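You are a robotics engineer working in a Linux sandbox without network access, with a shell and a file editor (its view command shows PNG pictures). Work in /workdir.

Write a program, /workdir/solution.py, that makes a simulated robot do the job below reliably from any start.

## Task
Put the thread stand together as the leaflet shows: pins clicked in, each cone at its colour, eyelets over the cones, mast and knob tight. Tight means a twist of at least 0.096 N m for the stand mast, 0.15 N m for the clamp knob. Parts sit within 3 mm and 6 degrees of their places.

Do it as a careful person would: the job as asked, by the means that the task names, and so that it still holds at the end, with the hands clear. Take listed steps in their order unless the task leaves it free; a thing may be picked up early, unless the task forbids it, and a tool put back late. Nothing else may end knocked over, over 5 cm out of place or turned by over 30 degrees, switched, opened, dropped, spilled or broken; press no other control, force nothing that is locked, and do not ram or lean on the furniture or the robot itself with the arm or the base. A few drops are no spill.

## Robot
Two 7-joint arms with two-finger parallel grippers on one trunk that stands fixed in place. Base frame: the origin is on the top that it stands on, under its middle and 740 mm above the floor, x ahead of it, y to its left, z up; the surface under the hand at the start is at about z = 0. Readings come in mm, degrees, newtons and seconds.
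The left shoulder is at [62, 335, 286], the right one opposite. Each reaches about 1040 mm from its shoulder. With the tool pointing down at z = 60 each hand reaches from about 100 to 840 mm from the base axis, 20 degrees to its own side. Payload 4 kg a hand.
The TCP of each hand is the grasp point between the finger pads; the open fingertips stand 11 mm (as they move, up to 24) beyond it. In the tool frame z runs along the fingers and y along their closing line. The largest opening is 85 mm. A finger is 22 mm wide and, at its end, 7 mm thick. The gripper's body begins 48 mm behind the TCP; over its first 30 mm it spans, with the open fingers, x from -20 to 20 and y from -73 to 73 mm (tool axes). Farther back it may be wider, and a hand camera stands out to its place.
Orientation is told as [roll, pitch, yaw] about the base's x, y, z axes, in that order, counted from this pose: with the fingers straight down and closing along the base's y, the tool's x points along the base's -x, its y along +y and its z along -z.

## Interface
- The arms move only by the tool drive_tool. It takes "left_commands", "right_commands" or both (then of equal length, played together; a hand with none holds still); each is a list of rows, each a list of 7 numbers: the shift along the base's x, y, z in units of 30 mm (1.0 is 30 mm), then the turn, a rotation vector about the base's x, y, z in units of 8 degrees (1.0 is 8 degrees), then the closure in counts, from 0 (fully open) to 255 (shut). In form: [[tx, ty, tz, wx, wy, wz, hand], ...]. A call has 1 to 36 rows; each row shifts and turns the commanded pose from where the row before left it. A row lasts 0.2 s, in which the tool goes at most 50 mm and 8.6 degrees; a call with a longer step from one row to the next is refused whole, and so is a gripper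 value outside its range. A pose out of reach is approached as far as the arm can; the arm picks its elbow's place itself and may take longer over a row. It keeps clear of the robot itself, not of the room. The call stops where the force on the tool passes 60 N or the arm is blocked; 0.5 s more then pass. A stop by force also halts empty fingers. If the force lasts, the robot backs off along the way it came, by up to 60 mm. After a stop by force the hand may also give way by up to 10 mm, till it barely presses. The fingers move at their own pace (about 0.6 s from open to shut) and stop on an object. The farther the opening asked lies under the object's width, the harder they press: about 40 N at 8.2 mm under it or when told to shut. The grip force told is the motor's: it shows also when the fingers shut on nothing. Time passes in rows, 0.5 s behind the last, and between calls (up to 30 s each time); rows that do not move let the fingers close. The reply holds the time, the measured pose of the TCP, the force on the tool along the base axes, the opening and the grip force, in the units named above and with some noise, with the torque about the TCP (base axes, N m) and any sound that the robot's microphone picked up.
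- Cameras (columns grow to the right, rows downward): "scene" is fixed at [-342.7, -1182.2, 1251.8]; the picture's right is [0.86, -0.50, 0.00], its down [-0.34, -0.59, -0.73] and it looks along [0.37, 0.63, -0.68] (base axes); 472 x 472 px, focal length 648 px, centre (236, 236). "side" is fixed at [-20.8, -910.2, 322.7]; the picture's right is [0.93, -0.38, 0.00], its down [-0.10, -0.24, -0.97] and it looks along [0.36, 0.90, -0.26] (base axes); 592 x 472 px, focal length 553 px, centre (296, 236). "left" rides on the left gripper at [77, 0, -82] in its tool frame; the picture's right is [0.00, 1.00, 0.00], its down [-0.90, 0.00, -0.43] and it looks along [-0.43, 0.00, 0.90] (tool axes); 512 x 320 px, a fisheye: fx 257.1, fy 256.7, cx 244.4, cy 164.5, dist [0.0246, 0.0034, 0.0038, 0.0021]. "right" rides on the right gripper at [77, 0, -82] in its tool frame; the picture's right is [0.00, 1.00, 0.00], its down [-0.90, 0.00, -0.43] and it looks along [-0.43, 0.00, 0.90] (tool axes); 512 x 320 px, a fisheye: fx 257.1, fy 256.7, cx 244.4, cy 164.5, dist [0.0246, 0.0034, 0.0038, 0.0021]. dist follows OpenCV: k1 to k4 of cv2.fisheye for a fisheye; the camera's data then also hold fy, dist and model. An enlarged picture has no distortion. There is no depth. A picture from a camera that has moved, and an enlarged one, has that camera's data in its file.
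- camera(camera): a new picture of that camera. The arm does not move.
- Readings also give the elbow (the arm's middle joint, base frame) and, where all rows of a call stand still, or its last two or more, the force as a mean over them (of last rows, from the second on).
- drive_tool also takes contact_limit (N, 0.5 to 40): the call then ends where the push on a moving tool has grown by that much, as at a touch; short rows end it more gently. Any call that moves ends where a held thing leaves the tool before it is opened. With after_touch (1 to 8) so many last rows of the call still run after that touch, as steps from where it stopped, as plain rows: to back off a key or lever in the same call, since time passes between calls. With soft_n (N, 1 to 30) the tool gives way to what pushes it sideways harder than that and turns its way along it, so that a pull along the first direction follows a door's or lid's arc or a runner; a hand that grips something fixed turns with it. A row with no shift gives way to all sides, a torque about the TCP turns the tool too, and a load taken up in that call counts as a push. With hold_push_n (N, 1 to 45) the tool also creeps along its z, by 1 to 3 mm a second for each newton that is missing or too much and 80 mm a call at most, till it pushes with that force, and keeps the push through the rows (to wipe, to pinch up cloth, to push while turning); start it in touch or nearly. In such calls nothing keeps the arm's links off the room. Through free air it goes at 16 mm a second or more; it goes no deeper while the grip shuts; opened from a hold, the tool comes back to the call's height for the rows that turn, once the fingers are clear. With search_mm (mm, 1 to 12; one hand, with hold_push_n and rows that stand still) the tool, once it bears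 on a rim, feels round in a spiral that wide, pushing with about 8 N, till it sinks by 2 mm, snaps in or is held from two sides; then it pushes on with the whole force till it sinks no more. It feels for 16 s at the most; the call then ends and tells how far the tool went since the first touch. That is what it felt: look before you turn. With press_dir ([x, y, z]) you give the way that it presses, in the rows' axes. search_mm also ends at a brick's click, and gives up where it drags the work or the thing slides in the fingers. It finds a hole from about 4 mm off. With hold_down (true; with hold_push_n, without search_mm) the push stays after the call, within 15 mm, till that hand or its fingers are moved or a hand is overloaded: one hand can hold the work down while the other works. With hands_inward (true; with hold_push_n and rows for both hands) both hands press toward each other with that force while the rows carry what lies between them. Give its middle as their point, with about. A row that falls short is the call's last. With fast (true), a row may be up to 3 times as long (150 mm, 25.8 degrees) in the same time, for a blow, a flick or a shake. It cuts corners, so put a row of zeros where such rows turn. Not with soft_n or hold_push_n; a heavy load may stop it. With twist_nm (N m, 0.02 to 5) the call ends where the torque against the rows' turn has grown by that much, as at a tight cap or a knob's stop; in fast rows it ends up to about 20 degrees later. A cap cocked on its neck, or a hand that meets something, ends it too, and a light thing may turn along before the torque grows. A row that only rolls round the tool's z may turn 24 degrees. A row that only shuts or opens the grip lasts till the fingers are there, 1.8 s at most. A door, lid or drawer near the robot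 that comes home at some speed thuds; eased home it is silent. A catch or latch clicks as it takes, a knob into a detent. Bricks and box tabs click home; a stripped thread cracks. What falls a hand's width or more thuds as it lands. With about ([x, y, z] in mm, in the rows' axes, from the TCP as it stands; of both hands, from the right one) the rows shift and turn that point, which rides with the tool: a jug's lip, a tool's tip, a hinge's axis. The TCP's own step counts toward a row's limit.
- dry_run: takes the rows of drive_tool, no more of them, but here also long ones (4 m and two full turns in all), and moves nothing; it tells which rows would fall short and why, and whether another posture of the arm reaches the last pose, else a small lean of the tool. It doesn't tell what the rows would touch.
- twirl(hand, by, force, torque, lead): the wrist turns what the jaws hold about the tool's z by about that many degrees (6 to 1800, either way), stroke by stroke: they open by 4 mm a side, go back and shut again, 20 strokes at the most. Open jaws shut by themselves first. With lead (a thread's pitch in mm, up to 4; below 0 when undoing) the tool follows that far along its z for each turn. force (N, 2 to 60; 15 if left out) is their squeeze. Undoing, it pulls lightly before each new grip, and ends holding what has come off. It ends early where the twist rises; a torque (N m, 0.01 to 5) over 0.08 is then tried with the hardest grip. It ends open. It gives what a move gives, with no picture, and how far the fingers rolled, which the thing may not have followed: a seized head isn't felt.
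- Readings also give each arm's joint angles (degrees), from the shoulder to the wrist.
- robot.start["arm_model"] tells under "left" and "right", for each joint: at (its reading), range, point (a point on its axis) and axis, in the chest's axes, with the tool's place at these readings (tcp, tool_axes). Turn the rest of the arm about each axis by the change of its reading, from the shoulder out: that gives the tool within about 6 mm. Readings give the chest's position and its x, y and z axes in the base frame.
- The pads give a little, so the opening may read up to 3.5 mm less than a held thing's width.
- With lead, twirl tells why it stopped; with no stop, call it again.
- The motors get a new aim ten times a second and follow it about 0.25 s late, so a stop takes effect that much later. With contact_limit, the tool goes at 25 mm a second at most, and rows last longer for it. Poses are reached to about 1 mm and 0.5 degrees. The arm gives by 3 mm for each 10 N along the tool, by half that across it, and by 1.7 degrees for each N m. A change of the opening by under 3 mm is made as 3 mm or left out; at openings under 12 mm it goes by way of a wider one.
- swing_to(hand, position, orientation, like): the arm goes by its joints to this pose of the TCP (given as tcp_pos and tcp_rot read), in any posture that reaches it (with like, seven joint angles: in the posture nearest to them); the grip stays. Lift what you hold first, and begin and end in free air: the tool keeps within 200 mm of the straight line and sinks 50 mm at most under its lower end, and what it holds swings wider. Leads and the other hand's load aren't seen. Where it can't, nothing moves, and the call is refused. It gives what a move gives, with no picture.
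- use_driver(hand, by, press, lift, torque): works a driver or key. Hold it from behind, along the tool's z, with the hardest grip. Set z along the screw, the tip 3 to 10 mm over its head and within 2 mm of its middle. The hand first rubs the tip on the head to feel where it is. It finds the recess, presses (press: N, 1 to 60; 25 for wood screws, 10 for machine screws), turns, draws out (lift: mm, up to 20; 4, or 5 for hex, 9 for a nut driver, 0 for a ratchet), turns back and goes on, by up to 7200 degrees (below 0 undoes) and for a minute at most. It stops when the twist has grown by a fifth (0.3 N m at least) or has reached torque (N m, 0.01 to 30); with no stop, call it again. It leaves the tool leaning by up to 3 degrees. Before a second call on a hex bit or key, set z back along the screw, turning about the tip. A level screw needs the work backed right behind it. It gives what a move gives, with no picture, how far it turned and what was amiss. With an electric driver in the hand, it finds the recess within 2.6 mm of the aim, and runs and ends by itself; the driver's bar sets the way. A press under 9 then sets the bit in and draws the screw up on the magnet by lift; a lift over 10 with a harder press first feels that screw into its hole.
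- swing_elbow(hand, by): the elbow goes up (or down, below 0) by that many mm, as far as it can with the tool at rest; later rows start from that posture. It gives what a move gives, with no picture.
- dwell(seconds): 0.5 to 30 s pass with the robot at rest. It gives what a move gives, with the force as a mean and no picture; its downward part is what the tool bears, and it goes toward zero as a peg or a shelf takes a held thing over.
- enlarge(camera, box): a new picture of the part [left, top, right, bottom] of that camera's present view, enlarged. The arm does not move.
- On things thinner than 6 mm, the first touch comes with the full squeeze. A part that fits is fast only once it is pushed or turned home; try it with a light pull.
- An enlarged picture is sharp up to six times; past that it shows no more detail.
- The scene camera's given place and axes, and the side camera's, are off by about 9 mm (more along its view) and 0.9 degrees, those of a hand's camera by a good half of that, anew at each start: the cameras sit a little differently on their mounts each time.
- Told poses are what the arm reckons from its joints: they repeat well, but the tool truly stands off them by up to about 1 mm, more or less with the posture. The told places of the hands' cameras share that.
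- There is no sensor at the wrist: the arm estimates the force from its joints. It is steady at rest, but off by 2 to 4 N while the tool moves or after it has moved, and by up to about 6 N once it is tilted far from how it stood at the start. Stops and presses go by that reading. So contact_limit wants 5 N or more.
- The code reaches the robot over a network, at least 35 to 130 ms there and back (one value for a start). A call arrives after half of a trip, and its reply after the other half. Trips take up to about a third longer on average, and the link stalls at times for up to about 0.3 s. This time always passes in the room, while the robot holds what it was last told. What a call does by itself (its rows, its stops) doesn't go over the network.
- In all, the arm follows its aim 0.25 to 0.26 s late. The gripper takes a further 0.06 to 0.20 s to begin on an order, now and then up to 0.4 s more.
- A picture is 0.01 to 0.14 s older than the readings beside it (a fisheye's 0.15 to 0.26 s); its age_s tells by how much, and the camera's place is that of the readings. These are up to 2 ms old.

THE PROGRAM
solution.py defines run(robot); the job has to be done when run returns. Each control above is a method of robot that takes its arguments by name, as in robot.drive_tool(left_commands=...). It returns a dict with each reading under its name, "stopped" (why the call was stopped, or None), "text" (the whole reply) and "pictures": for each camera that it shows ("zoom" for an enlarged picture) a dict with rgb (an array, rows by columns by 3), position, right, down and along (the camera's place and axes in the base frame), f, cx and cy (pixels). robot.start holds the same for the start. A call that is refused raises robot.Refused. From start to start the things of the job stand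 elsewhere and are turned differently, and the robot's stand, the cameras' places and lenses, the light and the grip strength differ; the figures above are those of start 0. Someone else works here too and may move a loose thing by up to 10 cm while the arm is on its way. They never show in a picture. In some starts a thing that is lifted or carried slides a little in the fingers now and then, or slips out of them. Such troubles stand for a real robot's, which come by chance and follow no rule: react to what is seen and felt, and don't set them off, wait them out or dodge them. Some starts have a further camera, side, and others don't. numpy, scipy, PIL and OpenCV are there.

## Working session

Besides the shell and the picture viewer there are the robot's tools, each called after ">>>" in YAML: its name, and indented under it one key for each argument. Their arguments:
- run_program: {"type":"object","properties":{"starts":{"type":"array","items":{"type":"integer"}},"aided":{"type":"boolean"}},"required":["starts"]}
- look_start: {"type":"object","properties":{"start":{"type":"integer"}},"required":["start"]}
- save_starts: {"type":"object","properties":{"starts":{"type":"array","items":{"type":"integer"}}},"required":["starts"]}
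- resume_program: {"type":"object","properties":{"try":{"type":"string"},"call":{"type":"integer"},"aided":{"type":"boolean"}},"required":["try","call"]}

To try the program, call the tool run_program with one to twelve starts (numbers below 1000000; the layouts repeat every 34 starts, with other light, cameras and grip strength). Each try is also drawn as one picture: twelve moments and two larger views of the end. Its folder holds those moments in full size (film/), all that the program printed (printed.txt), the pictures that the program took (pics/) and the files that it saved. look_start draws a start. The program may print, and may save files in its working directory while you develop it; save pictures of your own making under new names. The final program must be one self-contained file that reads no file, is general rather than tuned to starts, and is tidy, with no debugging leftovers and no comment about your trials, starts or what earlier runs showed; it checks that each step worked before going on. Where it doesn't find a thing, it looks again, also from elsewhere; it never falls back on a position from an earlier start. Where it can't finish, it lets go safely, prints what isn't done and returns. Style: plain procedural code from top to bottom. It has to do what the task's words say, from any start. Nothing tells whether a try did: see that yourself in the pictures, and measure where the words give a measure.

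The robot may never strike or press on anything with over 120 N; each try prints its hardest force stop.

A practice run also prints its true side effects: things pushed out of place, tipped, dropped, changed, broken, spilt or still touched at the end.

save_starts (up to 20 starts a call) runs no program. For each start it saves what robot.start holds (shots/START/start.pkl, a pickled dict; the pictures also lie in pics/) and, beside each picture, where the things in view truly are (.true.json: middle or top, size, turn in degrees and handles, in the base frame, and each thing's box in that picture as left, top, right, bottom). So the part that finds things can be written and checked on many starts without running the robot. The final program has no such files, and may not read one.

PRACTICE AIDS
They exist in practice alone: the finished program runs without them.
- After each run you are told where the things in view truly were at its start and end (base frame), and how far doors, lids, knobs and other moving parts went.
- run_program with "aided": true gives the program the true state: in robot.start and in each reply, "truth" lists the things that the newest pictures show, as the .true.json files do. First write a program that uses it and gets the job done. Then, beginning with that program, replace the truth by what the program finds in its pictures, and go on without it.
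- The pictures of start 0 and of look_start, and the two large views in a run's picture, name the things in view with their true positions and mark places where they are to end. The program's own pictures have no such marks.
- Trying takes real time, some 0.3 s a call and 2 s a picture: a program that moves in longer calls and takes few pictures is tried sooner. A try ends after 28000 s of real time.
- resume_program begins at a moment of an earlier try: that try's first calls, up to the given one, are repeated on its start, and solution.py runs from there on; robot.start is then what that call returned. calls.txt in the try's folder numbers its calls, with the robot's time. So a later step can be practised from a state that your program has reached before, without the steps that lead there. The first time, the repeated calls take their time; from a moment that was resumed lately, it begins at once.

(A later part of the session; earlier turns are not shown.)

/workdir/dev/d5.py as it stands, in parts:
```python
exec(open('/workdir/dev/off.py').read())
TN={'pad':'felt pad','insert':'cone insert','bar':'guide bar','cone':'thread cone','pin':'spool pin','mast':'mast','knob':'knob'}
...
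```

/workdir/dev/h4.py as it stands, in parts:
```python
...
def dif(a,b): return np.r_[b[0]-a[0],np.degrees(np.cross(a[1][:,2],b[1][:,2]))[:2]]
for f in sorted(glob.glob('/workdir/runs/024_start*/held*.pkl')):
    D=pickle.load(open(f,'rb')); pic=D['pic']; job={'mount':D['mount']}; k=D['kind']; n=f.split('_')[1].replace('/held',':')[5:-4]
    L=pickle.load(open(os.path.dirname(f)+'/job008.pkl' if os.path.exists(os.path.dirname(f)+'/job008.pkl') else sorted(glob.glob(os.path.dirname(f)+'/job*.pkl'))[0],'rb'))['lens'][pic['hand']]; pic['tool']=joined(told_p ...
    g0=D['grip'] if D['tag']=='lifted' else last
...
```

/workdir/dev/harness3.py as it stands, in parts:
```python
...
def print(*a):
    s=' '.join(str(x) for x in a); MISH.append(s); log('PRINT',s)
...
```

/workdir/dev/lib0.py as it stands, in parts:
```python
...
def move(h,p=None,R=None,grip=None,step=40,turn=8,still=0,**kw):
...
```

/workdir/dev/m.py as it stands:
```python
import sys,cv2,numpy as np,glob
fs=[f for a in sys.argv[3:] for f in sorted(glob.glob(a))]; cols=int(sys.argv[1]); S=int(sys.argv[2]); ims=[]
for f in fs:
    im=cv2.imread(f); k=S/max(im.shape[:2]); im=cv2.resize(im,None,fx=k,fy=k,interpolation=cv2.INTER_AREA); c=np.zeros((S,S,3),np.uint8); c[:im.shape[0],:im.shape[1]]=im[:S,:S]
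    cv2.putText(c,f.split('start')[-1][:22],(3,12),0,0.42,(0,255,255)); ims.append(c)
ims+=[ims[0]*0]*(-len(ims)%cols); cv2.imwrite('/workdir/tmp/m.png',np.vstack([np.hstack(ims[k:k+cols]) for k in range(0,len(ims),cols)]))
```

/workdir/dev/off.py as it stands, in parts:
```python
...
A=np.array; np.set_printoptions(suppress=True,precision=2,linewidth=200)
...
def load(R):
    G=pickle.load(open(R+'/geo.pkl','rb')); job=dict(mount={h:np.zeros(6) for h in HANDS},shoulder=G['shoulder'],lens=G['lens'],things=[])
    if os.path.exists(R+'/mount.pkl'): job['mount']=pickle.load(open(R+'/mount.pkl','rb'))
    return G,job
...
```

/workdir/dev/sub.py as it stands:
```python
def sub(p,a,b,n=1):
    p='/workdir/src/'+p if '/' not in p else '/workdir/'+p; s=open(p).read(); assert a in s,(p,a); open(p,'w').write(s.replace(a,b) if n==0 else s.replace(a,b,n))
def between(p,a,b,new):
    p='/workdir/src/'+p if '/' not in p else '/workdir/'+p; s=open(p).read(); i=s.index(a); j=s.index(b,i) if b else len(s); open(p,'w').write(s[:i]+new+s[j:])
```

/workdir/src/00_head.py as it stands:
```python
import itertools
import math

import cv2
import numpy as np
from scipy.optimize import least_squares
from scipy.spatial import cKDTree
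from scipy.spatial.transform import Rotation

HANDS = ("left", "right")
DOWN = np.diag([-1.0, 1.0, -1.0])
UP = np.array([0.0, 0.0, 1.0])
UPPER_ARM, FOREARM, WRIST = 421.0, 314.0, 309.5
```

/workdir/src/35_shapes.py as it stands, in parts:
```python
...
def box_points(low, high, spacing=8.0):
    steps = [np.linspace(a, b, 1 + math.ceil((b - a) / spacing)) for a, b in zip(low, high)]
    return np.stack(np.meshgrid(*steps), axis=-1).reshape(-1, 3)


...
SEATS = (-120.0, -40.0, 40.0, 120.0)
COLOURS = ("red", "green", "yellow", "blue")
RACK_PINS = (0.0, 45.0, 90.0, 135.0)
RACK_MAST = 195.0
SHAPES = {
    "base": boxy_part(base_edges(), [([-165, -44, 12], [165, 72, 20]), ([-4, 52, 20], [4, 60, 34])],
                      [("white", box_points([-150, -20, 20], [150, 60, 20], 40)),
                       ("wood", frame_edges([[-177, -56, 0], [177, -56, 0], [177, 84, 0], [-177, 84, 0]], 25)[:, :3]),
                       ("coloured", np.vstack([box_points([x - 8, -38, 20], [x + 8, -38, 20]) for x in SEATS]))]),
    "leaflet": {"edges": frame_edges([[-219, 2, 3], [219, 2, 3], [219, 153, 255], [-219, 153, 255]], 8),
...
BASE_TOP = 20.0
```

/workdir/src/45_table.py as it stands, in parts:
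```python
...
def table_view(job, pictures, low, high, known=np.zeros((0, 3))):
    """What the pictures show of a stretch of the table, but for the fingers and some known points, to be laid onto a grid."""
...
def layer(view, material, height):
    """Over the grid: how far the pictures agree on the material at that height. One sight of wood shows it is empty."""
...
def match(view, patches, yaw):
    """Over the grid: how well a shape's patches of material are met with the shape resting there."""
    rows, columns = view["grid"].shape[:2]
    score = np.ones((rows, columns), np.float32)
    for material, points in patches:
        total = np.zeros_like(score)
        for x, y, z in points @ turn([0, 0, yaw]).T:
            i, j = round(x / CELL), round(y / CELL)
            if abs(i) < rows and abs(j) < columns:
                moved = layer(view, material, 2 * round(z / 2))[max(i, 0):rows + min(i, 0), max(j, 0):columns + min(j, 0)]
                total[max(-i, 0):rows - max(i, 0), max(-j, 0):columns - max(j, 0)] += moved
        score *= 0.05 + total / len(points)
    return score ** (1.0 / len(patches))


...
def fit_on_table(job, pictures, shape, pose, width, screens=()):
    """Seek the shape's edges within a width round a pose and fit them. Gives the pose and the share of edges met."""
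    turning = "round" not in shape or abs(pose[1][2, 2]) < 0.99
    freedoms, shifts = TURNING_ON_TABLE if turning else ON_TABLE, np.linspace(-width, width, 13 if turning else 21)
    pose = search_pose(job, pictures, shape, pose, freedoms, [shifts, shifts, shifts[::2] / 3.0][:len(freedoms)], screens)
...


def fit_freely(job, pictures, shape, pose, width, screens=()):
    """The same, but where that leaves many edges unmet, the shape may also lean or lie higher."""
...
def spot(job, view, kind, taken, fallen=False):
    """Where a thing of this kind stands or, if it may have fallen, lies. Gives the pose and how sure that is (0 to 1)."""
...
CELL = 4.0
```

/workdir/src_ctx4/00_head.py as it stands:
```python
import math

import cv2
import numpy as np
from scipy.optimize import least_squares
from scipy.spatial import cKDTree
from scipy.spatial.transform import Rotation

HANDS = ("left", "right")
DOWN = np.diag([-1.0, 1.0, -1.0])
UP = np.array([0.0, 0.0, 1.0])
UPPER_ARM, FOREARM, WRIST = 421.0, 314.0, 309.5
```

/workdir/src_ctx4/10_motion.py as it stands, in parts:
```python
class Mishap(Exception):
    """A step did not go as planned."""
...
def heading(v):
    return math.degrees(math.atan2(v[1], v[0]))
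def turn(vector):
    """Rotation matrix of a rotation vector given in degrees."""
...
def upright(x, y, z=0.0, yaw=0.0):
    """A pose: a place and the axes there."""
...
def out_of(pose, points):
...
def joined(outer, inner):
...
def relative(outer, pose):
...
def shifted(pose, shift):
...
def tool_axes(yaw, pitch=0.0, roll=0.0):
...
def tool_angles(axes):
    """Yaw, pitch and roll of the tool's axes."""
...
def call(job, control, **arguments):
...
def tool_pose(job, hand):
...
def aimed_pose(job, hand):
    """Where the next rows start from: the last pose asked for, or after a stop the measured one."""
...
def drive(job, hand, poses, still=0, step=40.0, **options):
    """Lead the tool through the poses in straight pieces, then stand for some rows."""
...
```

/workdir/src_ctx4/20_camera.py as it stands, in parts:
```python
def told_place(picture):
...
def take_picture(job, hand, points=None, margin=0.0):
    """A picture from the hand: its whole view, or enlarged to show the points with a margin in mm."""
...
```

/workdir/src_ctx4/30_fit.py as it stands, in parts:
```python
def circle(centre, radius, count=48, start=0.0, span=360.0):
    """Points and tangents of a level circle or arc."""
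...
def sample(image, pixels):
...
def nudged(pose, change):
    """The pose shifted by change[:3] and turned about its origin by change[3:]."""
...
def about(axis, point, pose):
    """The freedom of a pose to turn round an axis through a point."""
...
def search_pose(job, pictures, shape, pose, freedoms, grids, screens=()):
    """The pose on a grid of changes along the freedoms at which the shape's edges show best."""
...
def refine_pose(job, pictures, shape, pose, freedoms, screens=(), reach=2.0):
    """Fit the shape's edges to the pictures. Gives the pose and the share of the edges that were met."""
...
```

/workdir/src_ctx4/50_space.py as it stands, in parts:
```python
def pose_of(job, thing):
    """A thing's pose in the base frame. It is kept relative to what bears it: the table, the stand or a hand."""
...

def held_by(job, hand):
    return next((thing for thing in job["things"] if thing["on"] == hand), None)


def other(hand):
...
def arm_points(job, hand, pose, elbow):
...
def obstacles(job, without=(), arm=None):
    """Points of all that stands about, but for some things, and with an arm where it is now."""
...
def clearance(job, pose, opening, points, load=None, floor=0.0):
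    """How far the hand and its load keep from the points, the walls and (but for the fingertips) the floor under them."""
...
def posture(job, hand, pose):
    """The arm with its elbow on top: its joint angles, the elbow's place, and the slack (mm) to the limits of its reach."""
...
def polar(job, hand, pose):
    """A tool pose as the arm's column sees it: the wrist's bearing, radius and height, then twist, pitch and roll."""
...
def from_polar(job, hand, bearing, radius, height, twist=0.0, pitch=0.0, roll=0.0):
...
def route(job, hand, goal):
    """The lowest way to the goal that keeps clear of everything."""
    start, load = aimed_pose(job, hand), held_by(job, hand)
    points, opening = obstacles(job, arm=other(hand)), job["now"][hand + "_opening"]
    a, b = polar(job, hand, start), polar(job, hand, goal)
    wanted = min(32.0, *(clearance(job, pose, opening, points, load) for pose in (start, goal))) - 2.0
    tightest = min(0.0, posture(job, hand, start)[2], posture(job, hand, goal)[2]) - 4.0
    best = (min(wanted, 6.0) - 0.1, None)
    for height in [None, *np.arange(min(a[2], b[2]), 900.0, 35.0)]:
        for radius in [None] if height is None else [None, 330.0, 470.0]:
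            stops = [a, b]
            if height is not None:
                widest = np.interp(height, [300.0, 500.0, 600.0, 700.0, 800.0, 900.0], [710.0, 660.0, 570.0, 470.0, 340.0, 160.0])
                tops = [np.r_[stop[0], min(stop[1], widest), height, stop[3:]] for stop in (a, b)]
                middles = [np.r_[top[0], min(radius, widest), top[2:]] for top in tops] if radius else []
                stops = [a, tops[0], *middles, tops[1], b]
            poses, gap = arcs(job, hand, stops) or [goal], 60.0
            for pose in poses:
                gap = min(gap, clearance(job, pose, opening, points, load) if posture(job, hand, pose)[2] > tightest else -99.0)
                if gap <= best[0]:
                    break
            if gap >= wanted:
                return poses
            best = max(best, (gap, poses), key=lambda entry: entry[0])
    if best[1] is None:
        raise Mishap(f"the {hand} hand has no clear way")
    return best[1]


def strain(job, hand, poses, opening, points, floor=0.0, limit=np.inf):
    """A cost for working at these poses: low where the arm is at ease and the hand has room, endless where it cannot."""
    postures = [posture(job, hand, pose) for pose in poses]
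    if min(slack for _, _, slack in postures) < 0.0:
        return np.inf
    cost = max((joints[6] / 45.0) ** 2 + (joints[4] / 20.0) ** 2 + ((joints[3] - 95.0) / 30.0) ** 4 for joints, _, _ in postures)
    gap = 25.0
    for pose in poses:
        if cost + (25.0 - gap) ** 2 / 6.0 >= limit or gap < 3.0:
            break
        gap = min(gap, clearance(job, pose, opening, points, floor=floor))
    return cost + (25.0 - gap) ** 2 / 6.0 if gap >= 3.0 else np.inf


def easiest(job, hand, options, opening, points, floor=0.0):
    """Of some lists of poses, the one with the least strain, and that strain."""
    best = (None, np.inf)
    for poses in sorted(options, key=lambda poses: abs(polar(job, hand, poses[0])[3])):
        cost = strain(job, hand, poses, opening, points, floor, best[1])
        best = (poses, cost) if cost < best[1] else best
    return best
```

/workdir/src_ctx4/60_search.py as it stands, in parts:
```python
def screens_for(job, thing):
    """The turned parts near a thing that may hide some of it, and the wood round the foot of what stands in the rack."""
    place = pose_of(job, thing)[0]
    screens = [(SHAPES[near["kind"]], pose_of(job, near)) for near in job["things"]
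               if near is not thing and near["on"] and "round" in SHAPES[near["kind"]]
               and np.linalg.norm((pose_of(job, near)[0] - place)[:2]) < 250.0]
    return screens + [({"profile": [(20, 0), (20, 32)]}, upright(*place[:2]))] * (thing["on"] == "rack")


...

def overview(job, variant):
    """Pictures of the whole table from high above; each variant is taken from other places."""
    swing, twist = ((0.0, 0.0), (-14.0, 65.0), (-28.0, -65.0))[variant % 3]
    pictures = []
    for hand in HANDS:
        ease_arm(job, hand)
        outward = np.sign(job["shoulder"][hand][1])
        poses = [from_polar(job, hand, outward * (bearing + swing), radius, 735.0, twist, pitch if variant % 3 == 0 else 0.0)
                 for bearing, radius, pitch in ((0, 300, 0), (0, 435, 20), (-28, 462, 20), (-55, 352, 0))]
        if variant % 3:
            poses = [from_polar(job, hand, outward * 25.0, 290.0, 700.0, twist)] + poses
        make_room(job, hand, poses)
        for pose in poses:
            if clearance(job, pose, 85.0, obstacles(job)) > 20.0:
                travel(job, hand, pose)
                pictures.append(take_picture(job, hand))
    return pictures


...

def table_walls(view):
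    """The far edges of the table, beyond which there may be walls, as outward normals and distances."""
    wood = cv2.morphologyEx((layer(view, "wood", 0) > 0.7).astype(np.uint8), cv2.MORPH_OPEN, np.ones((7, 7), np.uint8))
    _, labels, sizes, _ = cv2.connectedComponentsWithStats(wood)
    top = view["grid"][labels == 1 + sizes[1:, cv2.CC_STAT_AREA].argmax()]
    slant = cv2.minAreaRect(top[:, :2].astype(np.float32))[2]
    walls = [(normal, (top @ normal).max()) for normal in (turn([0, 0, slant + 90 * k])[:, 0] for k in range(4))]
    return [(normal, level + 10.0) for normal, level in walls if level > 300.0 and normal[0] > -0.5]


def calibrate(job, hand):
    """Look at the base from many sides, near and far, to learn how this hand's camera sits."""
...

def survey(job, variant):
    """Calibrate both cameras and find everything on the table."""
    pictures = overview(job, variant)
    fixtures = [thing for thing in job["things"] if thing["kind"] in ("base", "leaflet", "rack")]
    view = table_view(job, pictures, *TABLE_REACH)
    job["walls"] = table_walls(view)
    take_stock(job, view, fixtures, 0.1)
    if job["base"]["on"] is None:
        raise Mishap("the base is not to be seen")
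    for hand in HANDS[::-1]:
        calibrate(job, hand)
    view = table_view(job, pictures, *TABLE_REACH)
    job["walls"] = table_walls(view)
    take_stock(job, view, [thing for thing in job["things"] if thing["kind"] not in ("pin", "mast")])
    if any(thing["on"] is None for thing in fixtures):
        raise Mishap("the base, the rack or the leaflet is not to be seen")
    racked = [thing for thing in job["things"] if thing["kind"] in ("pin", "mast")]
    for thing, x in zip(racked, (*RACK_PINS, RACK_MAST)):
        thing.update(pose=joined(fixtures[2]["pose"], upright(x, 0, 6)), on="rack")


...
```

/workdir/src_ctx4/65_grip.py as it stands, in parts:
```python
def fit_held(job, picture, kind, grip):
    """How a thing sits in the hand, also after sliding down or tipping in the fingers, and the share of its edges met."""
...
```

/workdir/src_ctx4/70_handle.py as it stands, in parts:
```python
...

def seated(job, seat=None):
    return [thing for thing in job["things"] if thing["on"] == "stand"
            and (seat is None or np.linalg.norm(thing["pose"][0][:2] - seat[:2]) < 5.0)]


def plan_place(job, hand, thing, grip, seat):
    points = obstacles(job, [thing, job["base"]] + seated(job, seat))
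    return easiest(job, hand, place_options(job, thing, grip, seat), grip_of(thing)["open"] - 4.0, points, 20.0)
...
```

View /workdir/tmp/m.png

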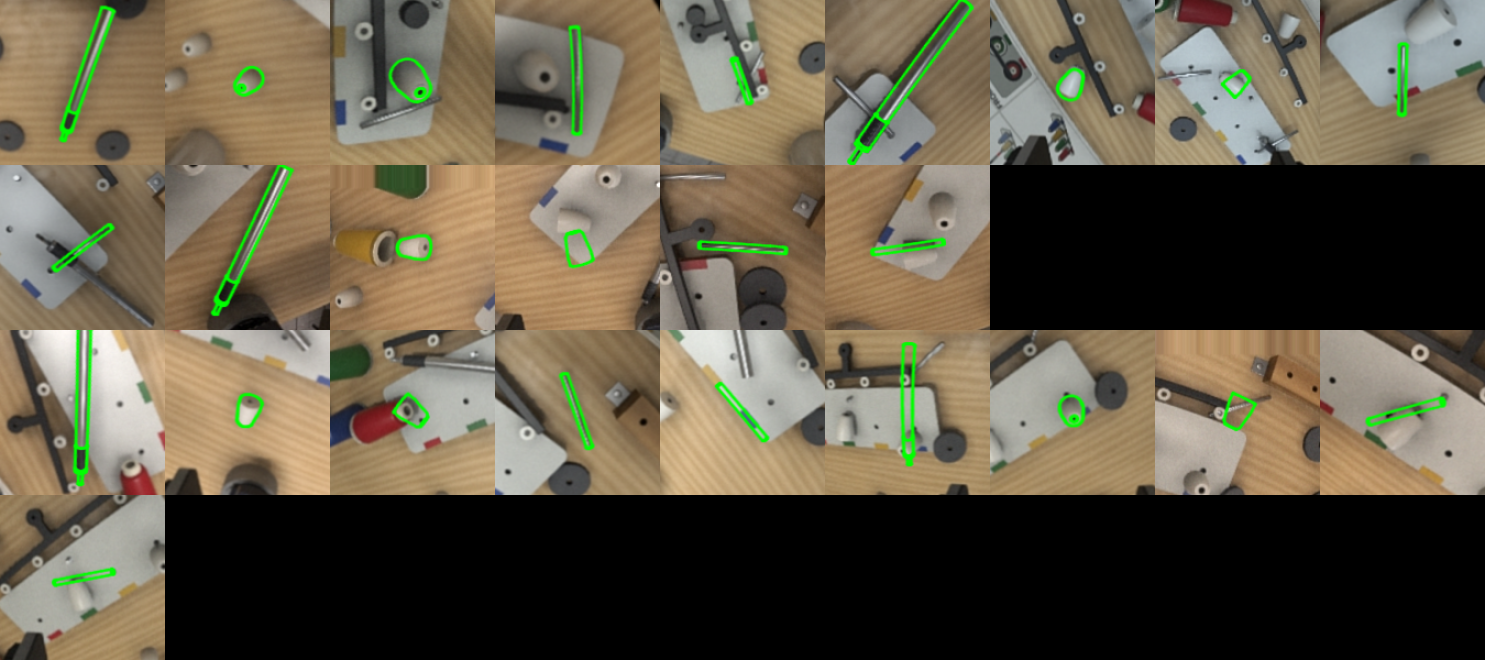

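```bash
cd /workdir
cat > /tmp/e3.py <<'E'
import sys; sys.path.insert(0,'/workdir/dev')
from sub import *
sub('45_table.py','2 * round(z / 2)','4 * round(z / 4)')
between('50_space.py','def strain(','def easiest(','''def strain(job, hand, poses, opening, points, floor=0.0, limit=np.inf):
    """A cost for working at these poses: low where the arm is at ease and the hand has room, endless where it cannot."""
    postures = [posture(job, hand, pose) for pose in poses]
    if min(slack for _, _, slack in postures) < 0.0:
        return np.inf
    across = np.sign(job["shoulder"][hand][1])
    cost = max((joints[6] / 45.0) ** 2 + (joints[4] / 20.0) ** 2 + ((joints[3] - 95.0) / 30.0) ** 4
               + (max(across * joints[0] - 55.0, 0.0) / 5.0) ** 2 for joints, _, _ in postures)
    for place, axes in job["shunned"][hand]:
        cost += max((np.linalg.norm(pose[0] - place) < 80.0) * (12.0 + 25.0 * (np.sum(pose[1] * axes) > 2.6)) for pose in poses)
    gap = 25.0
    for pose in poses:
        if cost + (25.0 - gap) ** 2 / 6.0 >= limit or gap < 3.0:
            break
        gap = min(gap, clearance(job, pose, opening, points, floor=floor))
    return cost + (25.0 - gap) ** 2 / 6.0 if gap >= 3.0 else np.inf


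''')
sub('50_space.py','''def easiest(job, hand, options, opening, points, floor=0.0):
    """Of some lists of poses, the one with the least strain, and that strain."""
    best = (None, np.inf)''','''def easiest(job, hand, options, opening, points, floor=0.0, limit=np.inf):
    """Of some lists of poses, the one with the least strain (None if none stays under the limit), and that strain."""
    best = (None, limit)''')
sub('50_space.py','''    if best[1] is None:
        raise Mishap(f"the {hand} hand has no clear way")''','''    if best[1] is None:
        job["shunned"][hand].append(goal)
        raise Mishap(f"the {hand} hand has no clear way")''')
sub('50_space.py','''def held_by(job, hand):''','''def seated(job, seat=None):
    """What is on the stand, or at one of its seats."""
    return [thing for thing in job["things"] if thing["on"] == "stand"
            and (seat is None or np.linalg.norm(thing["pose"][0][:2] - seat[:2]) < 10.0)]


def held_by(job, hand):''')
E
python3 /tmp/e3.py
cat > src/55_moves.py <<'E'


def check_hold(job, hand, reply):
    """Notice when what the hand held has gone."""
    thing = held_by(job, hand)
    if thing is None:
        return
    pose = pose_of(job, thing)
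    if "left the tool" in (reply["stopped"] or ""):
        reply = drive(job, hand, [], still=4)
    if reply[hand + "_opening"] < 3.0 or reply[hand + "_gripper_force"] < 0.7:
        thing.update(pose=pose, on=None)
        raise Mishap(f"the {thing['kind']} slipped out of the {hand} hand")


def lead(job, hand, poses, **options):
    """Drive and check that it went through. Tells whether it ended early at a touch, where one was allowed."""
    reply = drive(job, hand, poses, **options)
    check_hold(job, hand, reply)
    if "contact_limit" in options:
        return bool(reply["stopped"])
    miss = relative(poses[-1], tool_pose(job, hand))
    if reply["stopped"] or max(np.linalg.norm(miss[0]), 100.0 * np.linalg.norm(miss[1] - np.eye(3))) > 6.0:
        job["shunned"][hand].append(poses[-1])
        raise Mishap(f"the {hand} hand did not get there: {reply['stopped'] or 'it fell short'}")
    return False


def nudge(job, hand, shift, **options):
    return lead(job, hand, [shifted(aimed_pose(job, hand), shift)], **options)


def travel(job, hand, goal):
    """Go to a pose by a clear way, straight up first from a tight spot, and come to rest."""
    job["aim"][hand] = None
    start, points = tool_pose(job, hand), obstacles(job, arm=other(hand))
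    rises = [rise for rise in np.arange(0.0, 161.0, 20.0) if rise == 0.0 or posture(job, hand, shifted(start, rise * UP))[2] > -10.0]
    gaps = [min(12.0, clearance(job, shifted(start, rise * UP), job["now"][hand + "_opening"], points, held_by(job, hand))) for rise in rises]
    if max(gaps) > gaps[0]:
        nudge(job, hand, rises[int(np.argmax(gaps))] * UP, step=10.0)
    lead(job, hand, route(job, hand, goal), still=REST)


def settle(job, hand, pose, point=np.zeros(3)):
    """Correct the tool, which is near the pose, till a point in its frame is where that pose puts it."""
    for _ in range(4):
        miss = out_of(tool_pose(job, hand), point) - out_of(pose, point)
        if np.linalg.norm(miss * [1.0, 1.0, 0.5]) < 0.35:
            return
        job["aim"][hand] = shifted(pose, miss)
        lead(job, hand, [pose], still=2)


def ease_arm(job, hand):
    """Bring an elbow that has wandered aside back on top, high above the table."""
    if abs(job["now"][hand + "_joint angles"][2]) > 28.0 and not held_by(job, hand):
        bearing = np.clip(polar(job, hand, aimed_pose(job, hand))[0], -20.0, 20.0)
        pose = from_polar(job, hand, bearing, 340.0, 740.0)
        make_room(job, hand, [pose])
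        travel(job, hand, pose)
        joints = posture(job, hand, pose)[0] * job["mirror"][hand]
        call(job, "swing_to", hand=hand, position=pose[0].tolist(), orientation=list(tool_angles(pose[1])[::-1]), like=joints.tolist())
        job["aim"][hand] = None


def make_room(job, hand, poses):
    """Park the other hand where it is well clear of this arm at these poses."""
    idle, here = other(hand), tool_pose(job, other(hand))
    busy = cKDTree(np.vstack([arm_points(job, hand, pose, posture(job, hand, pose)[1]) for pose in poses]))
    outward = np.sign(job["shoulder"][idle][1])
    parks = [from_polar(job, idle, outward * bearing, 290.0, 780.0) for bearing in (10.0, 35.0, 60.0, 85.0, 0.0)]
    parks = [pose for pose in parks if clearance(job, pose, 85.0, obstacles(job, arm=hand)) > 25.0]
    arms = [arm_points(job, idle, pose, posture(job, idle, pose)[1]) for pose in parks]
    *crowding, now = (np.exp(-busy.query(points)[0] / 40.0).sum()
                      for points in arms + [arm_points(job, idle, here, np.array(job["now"][idle + "_elbow"]))])
    if parks and (here[0][2] < 400.0 or outward * polar(job, idle, here)[0] < -2.0 or now > 1.1 * min(crowding) + 0.6):
        travel(job, idle, next(pose for pose, crowd in zip(parks, crowding) if crowd < 1.05 * min(crowding) + 0.3))


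REST = 4
E
cat > /tmp/e4.py <<'E'
import sys; sys.path.insert(0,'/workdir/dev')
from sub import *
between('60_search.py','def overview(','def table_walls(','''def empty_hands(job):
    """The hands that hold nothing, with their fingers set to open wide on the next move."""
    hands = [hand for hand in HANDS if not held_by(job, hand)]
    job["closure"].update(dict.fromkeys(hands, 0.0))
    return hands


def overview(job, variant):
    """Pictures of the whole table from high above; each variant is taken from other places."""
    swing, twist = ((0.0, 0.0), (-14.0, 65.0), (-28.0, -65.0))[variant % 3]
    pictures = []
    for hand in empty_hands(job):
        ease_arm(job, hand)
        outward = np.sign(job["shoulder"][hand][1])
        poses = [from_polar(job, hand, outward * (bearing + swing), radius, 735.0, twist, pitch if variant % 3 == 0 else 0.0)
                 for bearing, radius, pitch in ((0, 300, 0), (0, 435, 20), (-28, 462, 20), (-55, 352, 0))]
        if variant % 3:
            poses = [from_polar(job, hand, outward * 25.0, 290.0, 700.0, twist)] + poses
        make_room(job, hand, poses)
        for pose in poses:
            if clearance(job, pose, 85.0, obstacles(job)) > 20.0:
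                with contextlib.suppress(Mishap):
                    travel(job, hand, pose)
                    pictures.append(take_picture(job, hand))
    return pictures


def take_stock(job, view, things, least=0.55):
    """Seek the things in a view of the table. Those that are found stand on the table from then on."""
    for thing in things:
        thing["on"] = None
    for thing in things:
        pose, sure = spot(job, view, thing["kind"], obstacles(job))
        if sure > least:
            thing.update(pose=pose, on="table")


''')
sub('00_head.py','import itertools\n','import contextlib\nimport itertools\n')
between('60_search.py','def survey(',None,'''def mark_colours(view, base):
    """The colours of the base's marks, in the order of its seats."""
    cells = [(out_of(base, box_points([x - 8, -38.5, BASE_TOP], [x + 8, -38.5, BASE_TOP], 4.0)) - view["grid"][0, 0]) / CELL for x in SEATS]
    return max(itertools.permutations(COLOURS), key=lambda colours: sum(
        sample(layer(view, colour, BASE_TOP), mark[None, :, 1::-1]).mean() for colour, mark in zip(colours, cells)))


def survey(job, variant):
    """Calibrate both cameras and find everything on the table."""
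    pictures = overview(job, variant)
    fixtures = [thing for thing in job["things"] if thing["kind"] in ("base", "leaflet", "rack")]
    view = table_view(job, pictures, *TABLE_REACH)
    job["walls"] = table_walls(view)
    take_stock(job, view, fixtures, 0.1)
    if job["base"]["on"] is None:
        raise Mishap("the base is not to be seen")
    for hand in HANDS[::-1]:
        calibrate(job, hand)
    view = table_view(job, pictures, *TABLE_REACH)
    job["walls"] = table_walls(view)
    take_stock(job, view, [thing for thing in job["things"] if thing["kind"] not in ("pin", "mast")])
    if any(thing["on"] is None for thing in fixtures):
        raise Mishap("the base, the rack or the leaflet is not to be seen")
    job["colours"] = mark_colours(view, job["base"]["pose"])
    racked = [thing for thing in job["things"] if thing["kind"] in ("pin", "mast")]
    for thing, x in zip(racked, (*RACK_PINS, RACK_MAST)):
        home = joined(fixtures[2]["pose"], upright(x, 0, 6))
        thing.update(pose=home, home=home, on="rack")


def look_round(job, point, reach):
    """A view of the table within some reach of a point, from up to three sides, with all that is known left out of it."""
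    point, points, tours = point * [1.0, 1.0, 0.0], obstacles(job), []
    for hand in empty_hands(job):
        bearing, tour = heading(point - job["shoulder"][hand]), []
        for twist in (-95.0, 0.0, 95.0):
            turns = [turn([0, 0, bearing]) @ turn([0, -lean, 0]) @ tool_axes(180.0 + twist) for lean in (0.0, -15.0, 15.0, -30.0, 30.0)]
            options = [[(point + axes @ [aside, 0.0, -distance], axes)] for axes in turns for distance, aside in ((230, 50), (320, 60), (270, 0))]
            tour.append(easiest(job, hand, options, 85.0, points))
        tours.append((sum(min(cost, 100.0) for _, cost in tour), hand, [poses[0] for poses, _ in tour if poses]))
    pictures = []
    for _, hand, poses in sorted(tours, key=lambda tour: tour[0]):
        for pose in poses if len(pictures) < 2 else []:
            with contextlib.suppress(Mishap):
                ease_arm(job, hand)
                make_room(job, hand, poses)
                travel(job, hand, pose)
                pictures.append(take_picture(job, hand, point + 15.0 * UP, reach))
    return table_view(job, pictures, point - reach, point + reach, obstacles(job, [job["base"]])) if pictures else None


def middle_of(kind, pose):
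    solid = out_of(pose, SHAPES[kind]["solid"])
    return (solid.min(axis=0) + solid.max(axis=0)) / 2.0


def seek_near(job, thing, point, seat):
    """Seek a thing round a point: in its hole of the rack, at its seat, or however it came to rest. Tells whether it was found."""
    kind, size = thing["kind"], np.ptp(SHAPES[thing["kind"]]["solid"], axis=0).max() / 2.0
    guesses = [(thing["home"], "rack")] if "home" in thing else []
    guesses += [] if seat is None else [(joined(job["base"]["pose"], upright(*seat)), "stand")]
    for reach, least in ((150.0 + size, 0.85), (50.0 + size, 0.5)):
        view = look_round(job, point, reach)
        if view is None:
            return False
        for pose, on in guesses:
            thing.update(pose=pose, on=None)
            screens = screens_for(job, thing) + [(RACK_WOOD, upright(*pose[0][:2]))] * (on == "rack")
            found, share = fit_freely(job, view["pictures"], SHAPES[kind], pose, 4.0, screens)
            if np.linalg.norm((pose[0] - point)[:2]) < 150.0 and share > 0.55 and np.linalg.norm(found[0] - pose[0]) < 8.0:
                thing.update(pose=pose if on == "rack" else upright(*seat), on=on)
                return True
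        pose, sure = spot(job, view, kind, obstacles(job), kind != "base")
        thing["pose"] = pose if sure > 0.25 else upright(*point)
        if sure > least and (least < 0.8 or pose[1][2, 2] > 0.999):
            thing["on"] = "table"
            return True
        if sure <= 0.25:
            return False
        point, guesses = middle_of(kind, pose), []
    return False


def find_again(job, thing, seat=None):
    """Seek a thing that is not where it was: round its last place first, then all over the table from new places."""
    if thing["pose"] is not None and seek_near(job, thing, middle_of(thing["kind"], thing["pose"]), seat):
        return
    for _ in range(2):
        job["overviews"] += 1
        view = table_view(job, overview(job, job["overviews"]), *TABLE_REACH, obstacles(job, [job["base"]]))
        taken = obstacles(job)
        for _ in range(2):
            pose, sure = spot(job, view, thing["kind"], taken, thing["pose"] is not None and thing["kind"] != "base")
            if sure < 0.25:
                break
            if seek_near(job, thing, middle_of(thing["kind"], pose), None):
                return
            taken = np.vstack([taken, out_of(pose, SHAPES[thing["kind"]]["solid"])])
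    raise Mishap(f"the {thing['kind']} is not to be found")


def look_at(job, hand, thing, width, least):
    """Fit a resting thing in an enlarged picture. It counts as lost if too little of it is there."""
    shape, screens = SHAPES[thing["kind"]], screens_for(job, thing)
    picture = take_picture(job, hand, out_of(thing["pose"], shape["solid"]), width + 4.0)
    pose, share = fit_on_table(job, [picture], shape, thing["pose"], width, screens)
    if share < least:
        thing["on"] = None
        raise Mishap(f"the {thing['kind']} is not where it was")
    if thing is job["base"] and share > 0.7:
        pose, _ = refine_pose(job, [picture], shape, pose, np.eye(6)[[0, 1, 2, 5]], screens, 1.5)
    thing["pose"] = pose


def find_ring(job, hand, centre, radius, width):
    """The middle of a level ring-shaped edge near a point, or None."""
    picture = take_picture(job, hand, centre, radius + width + 8.0)
    pose, share = fit_on_table(job, [picture], {"edges": circle([0, 0, 0], radius, 40), "round": True}, upright(*centre), width)
    return pose[0] if share > 0.6 else None


def confirm(job, hand, thing):
    """Check that a thing is at its seat. Gives its pose as seen, in the stand's frame."""
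    shape, pose = SHAPES[thing["kind"]], pose_of(job, thing)
    picture = take_picture(job, hand, out_of(pose, shape["solid"]), 12.0)
    seen, share = fit_freely(job, [picture], shape, pose, 3.0, screens_for(job, thing))
    if share < 0.5:
        thing.update(pose=pose, on=None)
        raise Mishap(f"the {thing['kind']} is not to be seen at its seat")
    return relative(job["base"]["pose"], seen)


TABLE_REACH = ((-200.0, -720.0), (940.0, 720.0))
RACK_WOOD = {"profile": [(20, 0), (20, 32)]}
''')
sub('60_search.py','''[({"profile": [(20, 0), (20, 32)]}, upright(*place[:2]))]''','''[(RACK_WOOD, upright(*place[:2]))]''')
E
python3 /tmp/e4.py; cat > dev/h5.py <<'E'
exec(open('/workdir/dev/off.py').read())
import collections
R=collections.defaultdict(list); last=None; rng=np.random.default_rng(0)
def dif(a,b): return np.r_[b[0]-a[0],np.degrees(np.cross(a[1][:,2],b[1][:,2]))[:2]]
for f in sorted(glob.glob('/workdir/runs/024_start*/held*.pkl')):
    D=pickle.load(open(f,'rb')); pic=D['pic']; job={'mount':D['mount']}; k=D['kind']; n=f.split('_')[1].replace('/held',':')[5:-4]
    if k.split()[-1] not in sys.argv[1:]: continue
    L=pickle.load(open(sorted(glob.glob(os.path.dirname(f)+'/job*.pkl'))[0],'rb'))['lens'][pic['hand']]; pic['tool']=joined(told_place(pic),relative(told_place(L),L['tool']))
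    g0=D['grip'] if D['tag']=='lifted' else last
    g,s=fit_held(job,pic,k,g0); last=g; d=dif(g0,g)
    sl=rng.uniform(2,{'pad':6,'bar':6,'knob':9}.get(k,24)); g2,s2=fit_held(job,pic,k,shifted(g,-sl*UP)); e=dif(g,g2)
    R[k.split()[-1],D['tag']].append(np.r_[d,s,abs(e[:3]).max()>1])
    if s<.7 or abs(d[:3]).max()>(3 if D['tag']=='lifted' else 1) or abs(d[3:]).max()>2.5 or abs(e[:3]).max()>1: print(k,D['tag'],n,d.round(1),'%.2f'%s,'| slid %.0f'%sl,e.round(1),'%.2f'%s2)
for k,v in sorted(R.items()):
    a=A(v); print(k,len(a),'med',np.median(a,0)[:6],'mad',(1.48*np.median(abs(a-np.median(a,0)),0))[:5],'bad',a[:,6].sum())
E
(python3 dev/h5.py pin mast > /tmp/a.txt & python3 dev/h5.py pad knob bar insert > /tmp/b.txt; wait; cat /tmp/a.txt /tmp/b.txt)
```

```text
pin over 11:081 [ 0.1 -0.1 -0.2  0.1 -0. ] 0.70 | slid 14 [-0. -0.  0.  0.  0.] 0.70
pin lifted 11:138 [-5.  -0.3 13.3 -0.5 -1. ] 0.76 | slid 3 [ 0.5  0.  -1.4 -0.1 -0.5] 0.80
pin over 11:144 [ 3.9  0.4  3.6 -0.3  0.1] 0.66 | slid 5 [ 0.   0.  -0.1 -0.  -0. ] 0.66
mast lifted 13:634 [-0.2  0.2 21.5 -0.   0.3] 0.93 | slid 11 [ 0. -0. -0.  0.  0.] 0.93
mast over 13:640 [-2.6 -0.9  2.7  0.3 -0.4] 0.63 | slid 22 [-4.6  0.5 -1.  -0.1 -1.5] 0.86
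mast over 13:739 [-5.4  0.4 37.1 -0.1 -0.4] 0.62 | slid 7 [-3.9  0.5  8.  -0.1 -0.7] 0.64
mast over 13:845 [-1.8 -0.2 -0.4  0.1 -0.5] 0.59 | slid 16 [ -0.3   0.5 -11.   -0.2   0.2] 0.63
('mast', 'lifted') 7 med [-0.21  0.51 -0.08  0.16 -0.05  0.94] mad [1.06 0.41 0.26 0.35 0.07] bad 0.0
('mast', 'over') 9 med [ 0.09 -0.16 -0.2   0.06 -0.05  0.87] mad [0.17 0.19 0.14 0.08 0.09] bad 3.0
('pin', 'lifted') 40 med [-0.4   0.16  0.38 -0.13 -0.03  0.9 ] mad [0.65 0.47 0.37 0.24 0.14] bad 1.0
('pin', 'over') 40 med [ 0.06 -0.02 -0.06  0.04 -0.01  0.93] mad [0.11 0.15 0.2  0.09 0.08] bad 0.0
pad over 1:232 [-0.1 -0.   3.6  0.1 -0.2] 0.87 | slid 3 [-0.  0.  0. -0.  0.] 0.87
pad over 11:236 [ 0.1 -0.1  2.2 -0.1  0.2] 0.90 | slid 6 [ 0. -0. -0.  0.  0.] 0.90
bar lifted 11:657 [ 1.1 -0.4 -0.9 -0.3  3.8] 0.94 | slid 5 [-0. -0.  0.  0. -0.] 0.94
bar over 11:663 [ 0.6 -0.  -2.3 -0.1  9.2] 0.86 | slid 5 [-0.2  0.1  0.2  0.1 -0.2] 0.94
knob lifted 4:588 [ 1.5  0.7 -0.9 -1.9 -3.3] 0.91 | slid 4 [-0.  0. -0. -0. -0.] 0.89
knob lifted 7:670 [-0.9 -1.3 -0.6 -2.7 -0.7] 0.87 | slid 6 [-0.2  0.   0.1 -0.1 -1.2] 0.88
('bar', 'lifted') 6 med [ 0.31  0.17 -0.39 -0.13  0.53  0.94] mad [1.23 1.34 0.55 0.15 0.52] bad 0.0
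('bar', 'over') 6 med [-0.   -0.02  0.04 -0.02 -0.07  0.94] mad [0.09 0.04 0.14 0.02 0.09] bad 0.0
('insert', 'lifted') 32 med [ 0.22  0.14 -0.14 -0.06  0.01  0.98] mad [0.99 0.71 0.31 0.1  0.06] bad 0.0
('insert', 'over') 32 med [-0.01 -0.01  0.03  0.01  0.03  0.95] mad [0.04 0.04 0.05 0.05 0.03] bad 0.0
('knob', 'lifted') 5 med [ 0.7   0.65 -0.57 -0.44 -1.11  0.91] mad [1.02 0.53 0.53 2.94 0.64] bad 0.0
('knob', 'over') 5 med [ 0.25  0.03 -0.18 -0.    0.63  0.93] mad [0.16 0.06 0.12 0.46 1.33] bad 0.0
('pad', 'lifted') 36 med [-0.32 -0.08  0.97 -0.03 -0.32  0.96] mad [1.13 0.61 0.71 0.22 0.21] bad 0.0
('pad', 'over') 35 med [ 0.01 -0.01 -0.   -0.09  0.04  0.95] mad [0.05 0.02 0.07 0.13 0.11] bad 0.0
```

```bash
cd /workdir && cat > src/65_grip.py <<'E'


def fit_held(job, picture, kind, grip):
    """How a thing sits in the hand, also after sliding or tipping in the fingers, and the share of its edges met."""
    tool, shape = picture["tool"], SHAPES[kind]
    was = joined(tool, grip)
    squash = tool[1] @ np.diag([1.0, min(1.0, picture["opening"] / 57.5) if kind == "pad" else 1.0, 1.0]) @ tool[1].T
    was, pinch = (was[0], squash @ was[1]), out_of(tool, np.array([0.0, 0.0, 12.0]))
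    across, aside, down = np.pad([np.cross(UP, tool[1][:, 1]), tool[1][:, 1], -UP], [(0, 0), (0, 3)])
    tips = [about(axis, pinch, was) for axis in (np.cross(was[1][:, 2], tool[1][:, 1]), tool[1][:, 1])][:0 if kind == "knob" else 2]
    hanging = kind != "bar" and was[1][2, 2] > 0.9
    grids = [np.arange(-2.0, 2.1, 0.5), np.arange(-2.0, 2.1, 0.5), [0.0] if hanging else np.arange(-30.0, 31.0, 2.0)]
    best = (was, 0.0)
    for slide in np.r_[0.0:37.0:4.0, -4.0, -8.0]:
        pose = search_pose(job, [picture], shape, nudged(was, slide * down), np.array([aside, down, about(tool[1][:, 1], pinch, was)]), grids)
        pose, share = refine_pose(job, [picture], shape, pose, np.array([aside, down, *tips]), reach=1.5)
        freed = refine_pose(job, [picture], shape, pose, np.array([across, aside, down, *tips]), reach=1.5)
        if freed[1] > 0.8 and abs((freed[0][0] - pose[0]) @ across[:3]) < 3.5:
            pose, share = freed
        if share > best[1] + 0.06:
            best = (pose, share)
        if best[1] > 0.85:
            break
    axes = Rotation.from_matrix(np.linalg.inv(squash) @ best[0][1]).as_matrix()
    return relative(tool, (best[0][0], axes)), best[1]


def measure_grip(job, hand):
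    """Look how the held thing sits in the hand now."""
    thing = held_by(job, hand)
    solid = out_of(pose_of(job, thing), SHAPES[thing["kind"]]["solid"])
    picture = take_picture(job, hand, np.vstack([solid, solid - 20.0 * UP]), 8.0)
    grip, share = fit_held(job, picture, thing["kind"], thing["pose"])
    if share > 0.55:
        thing["pose"] = grip
E
(python3 dev/h5.py pin mast > /tmp/a.txt & python3 dev/h5.py pad knob bar insert cone > /tmp/b.txt; wait; cat /tmp/a.txt /tmp/b.txt); python3 dev/m.py 4 420 runs/024_start11/o138_held.jpg runs/024_start11/o144_held.jpg runs/024_start13/o634_held.jpg runs/024_start13/o640_held.jpg
```

```text
pin over 11:081 [ 0.  -0.1  0.   0.1  0. ] 0.70 | slid 14 [-0.  -0.   0.1  0.   0. ] 0.70
mast lifted 13:634 [-0.2  0.2 21.5 -0.   0.3] 0.93 | slid 11 [ 0. -0. -0.  0.  0.] 0.93
mast over 13:640 [-2.2 -0.5  1.5  0.1 -0.7] 0.54 | slid 22 [-5.   0.   0.  -0.  -1.3] 0.84
mast over 13:739 [-2.2 -0.8 15.7  0.1 -0.6] 0.50 | slid 7 [ -2.5   0.4 -17.5   0.   -0.7] 0.56
mast over 13:845 [ 0.2 -0.7 -0.   0.3  0. ] 0.44 | slid 16 [ -2.    1.  -21.8  -0.3  -0.6] 0.59
('mast', 'lifted') 7 med [-0.21  0.51 -0.08  0.16 -0.05  0.94] mad [1.06 0.41 0.26 0.35 0.07] bad 0.0
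('mast', 'over') 9 med [ 0.13 -0.18 -0.11  0.06 -0.    0.87] mad [0.09 0.21 0.14 0.09 0.07] bad 3.0
('pin', 'lifted') 40 med [-0.36  0.16  0.34 -0.13 -0.02  0.9 ] mad [0.59 0.47 0.3  0.24 0.14] bad 0.0
('pin', 'over') 40 med [ 0.04 -0.02  0.    0.04  0.02  0.93] mad [0.06 0.14 0.12 0.09 0.04] bad 0.0
pad over 1:232 [-0.2 -0.   3.7  0.1 -0.2] 0.87 | slid 3 [-0.  0.  0. -0. -0.] 0.87
pad over 11:236 [ 0.1 -0.1  2.2 -0.1  0.2] 0.90 | slid 6 [ 0. -0. -0.  0.  0.] 0.89
red cone over 11:500 [-0.2 -0.   5.2  0.  -0.1] 0.89 | slid 16 [-0. -0. -0. -0. -0.] 0.89
bar lifted 11:657 [ 1.1 -0.5 -0.9 -0.3  3.8] 0.93 | slid 5 [-0.  0.  0.  0. -0.] 0.93
bar over 11:663 [1.1 0.6 2.1 0.1 4.5] 0.69 | slid 4 [-0.7 -0.6 -4.2 -0.1  4.5] 0.93
yellow cone over 13:586 [ 0.4 -0.3  1.4  0.2  0.1] 0.88 | slid 11 [-0.  0.  0.  0. -0.] 0.88
blue cone lifted 13:606 [ 1.6 -1.6 -1.2  0.4  1.1] 0.62 | slid 18 [ 0.1 -0.   0.1  0.   0.1] 0.64
blue cone over 13:609 [-3.   0.8  0.9 -0.4 -1. ] 0.84 | slid 18 [-0.2  0.   0.  -0.  -0.1] 0.86
red cone lifted 3:467 [-0.8 -0.4  5.4  0.2 -0.5] 0.56 | slid 22 [-2.3  0.  -5.9 -0.   0.7] 0.96
red cone over 3:470 [-2.2  0.1 -5.8 -0.   0.8] 0.94 | slid 8 [ 0.  0.  0. -0.  0.] 0.94
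green cone lifted 4:445 [-0.9 -0.5  1.7  0.5 -0.6] 0.55 | slid 14 [-0.5 -0.1 -0.4  0.1 -0.5] 0.57
green cone over 4:448 [-0.1 -0.2 -0.   0.1 -0.1] 0.58 | slid 8 [-0.2 -0.  -0.1  0.  -0.1] 0.61
blue cone lifted 4:498 [ 2.5  0.5 -1.3  0.   1.7] 0.52 | slid 16 [-0.4 -0.   1.5  0.1 -1.8] 0.93
blue cone over 4:501 [ 0.  -0.1  1.5  0.1 -1.6] 0.90 | slid 23 [ 0. -0. -0.  0. -0.] 0.90
bar lifted 4:555 [ 1.4  0.6  0.  -0.1 -0.5] 0.90 | slid 3 [-0.2 -0.  -2.3 -0.  -2.4] 0.83
bar over 4:561 [ 0.1 -0.1 -0.1 -0.  -0.2] 0.94 | slid 4 [-0.3 -0.  -3.2 -0.  -3.3] 0.87
insert over 8:405 [ 0.   0.   0.1 -0.   0.1] 0.96 | slid 15 [-2.9  0.4  0.9 -0.5 -2.3] 0.64
yellow cone lifted 8:475 [-1.1  0.3  1.2 -0.2 -0.7] 0.57 | slid 6 [-0.1  0.   0.  -0.  -0.1] 0.58
yellow cone over 8:478 [-0.  -0.2  0.   0.1 -0. ] 0.57 | slid 11 [ 0.1  0.  -0.   0.1  0. ] 0.56
('bar', 'lifted') 6 med [ 0.32  0.17 -0.39 -0.13  0.53  0.94] mad [1.23 1.35 0.57 0.15 0.55] bad 1.0
('bar', 'over') 6 med [-0.   -0.    0.15 -0.   -0.09  0.94] mad [0.13 0.07 0.19 0.04 0.08] bad 2.0
('cone', 'lifted') 30 med [-0.66  0.25 -0.27 -0.02 -0.17  0.92] mad [1.62 0.91 0.37 0.24 0.14] bad 2.0
('cone', 'over') 29 med [ 0.31 -0.04 -0.01  0.03  0.15  0.89] mad [0.18 0.08 0.09 0.04 0.08] bad 0.0
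('insert', 'lifted') 32 med [ 0.22  0.14 -0.14 -0.06  0.01  0.98] mad [0.99 0.71 0.31 0.1  0.06] bad 0.0
('insert', 'over') 32 med [-0.01 -0.01  0.03  0.01  0.03  0.95] mad [0.04 0.04 0.05 0.05 0.03] bad 1.0
('knob', 'lifted') 5 med [ 0.64  0.56 -0.4   0.    0.    0.92] mad [1.03 0.99 0.65 0.   0.  ] bad 0.0
('knob', 'over') 5 med [ 0.22 -0.01 -0.26 -0.   -0.    0.9 ] mad [0.15 0.04 0.13 0.   0.  ] bad 0.0
('pad', 'lifted') 36 med [-0.32 -0.07  1.02 -0.04 -0.32  0.96] mad [1.06 0.62 0.69 0.2  0.27] bad 0.0
('pad', 'over') 35 med [ 0.02 -0.01 -0.02 -0.08  0.04  0.95] mad [0.07 0.02 0.09 0.15 0.1 ] bad 0.0
```

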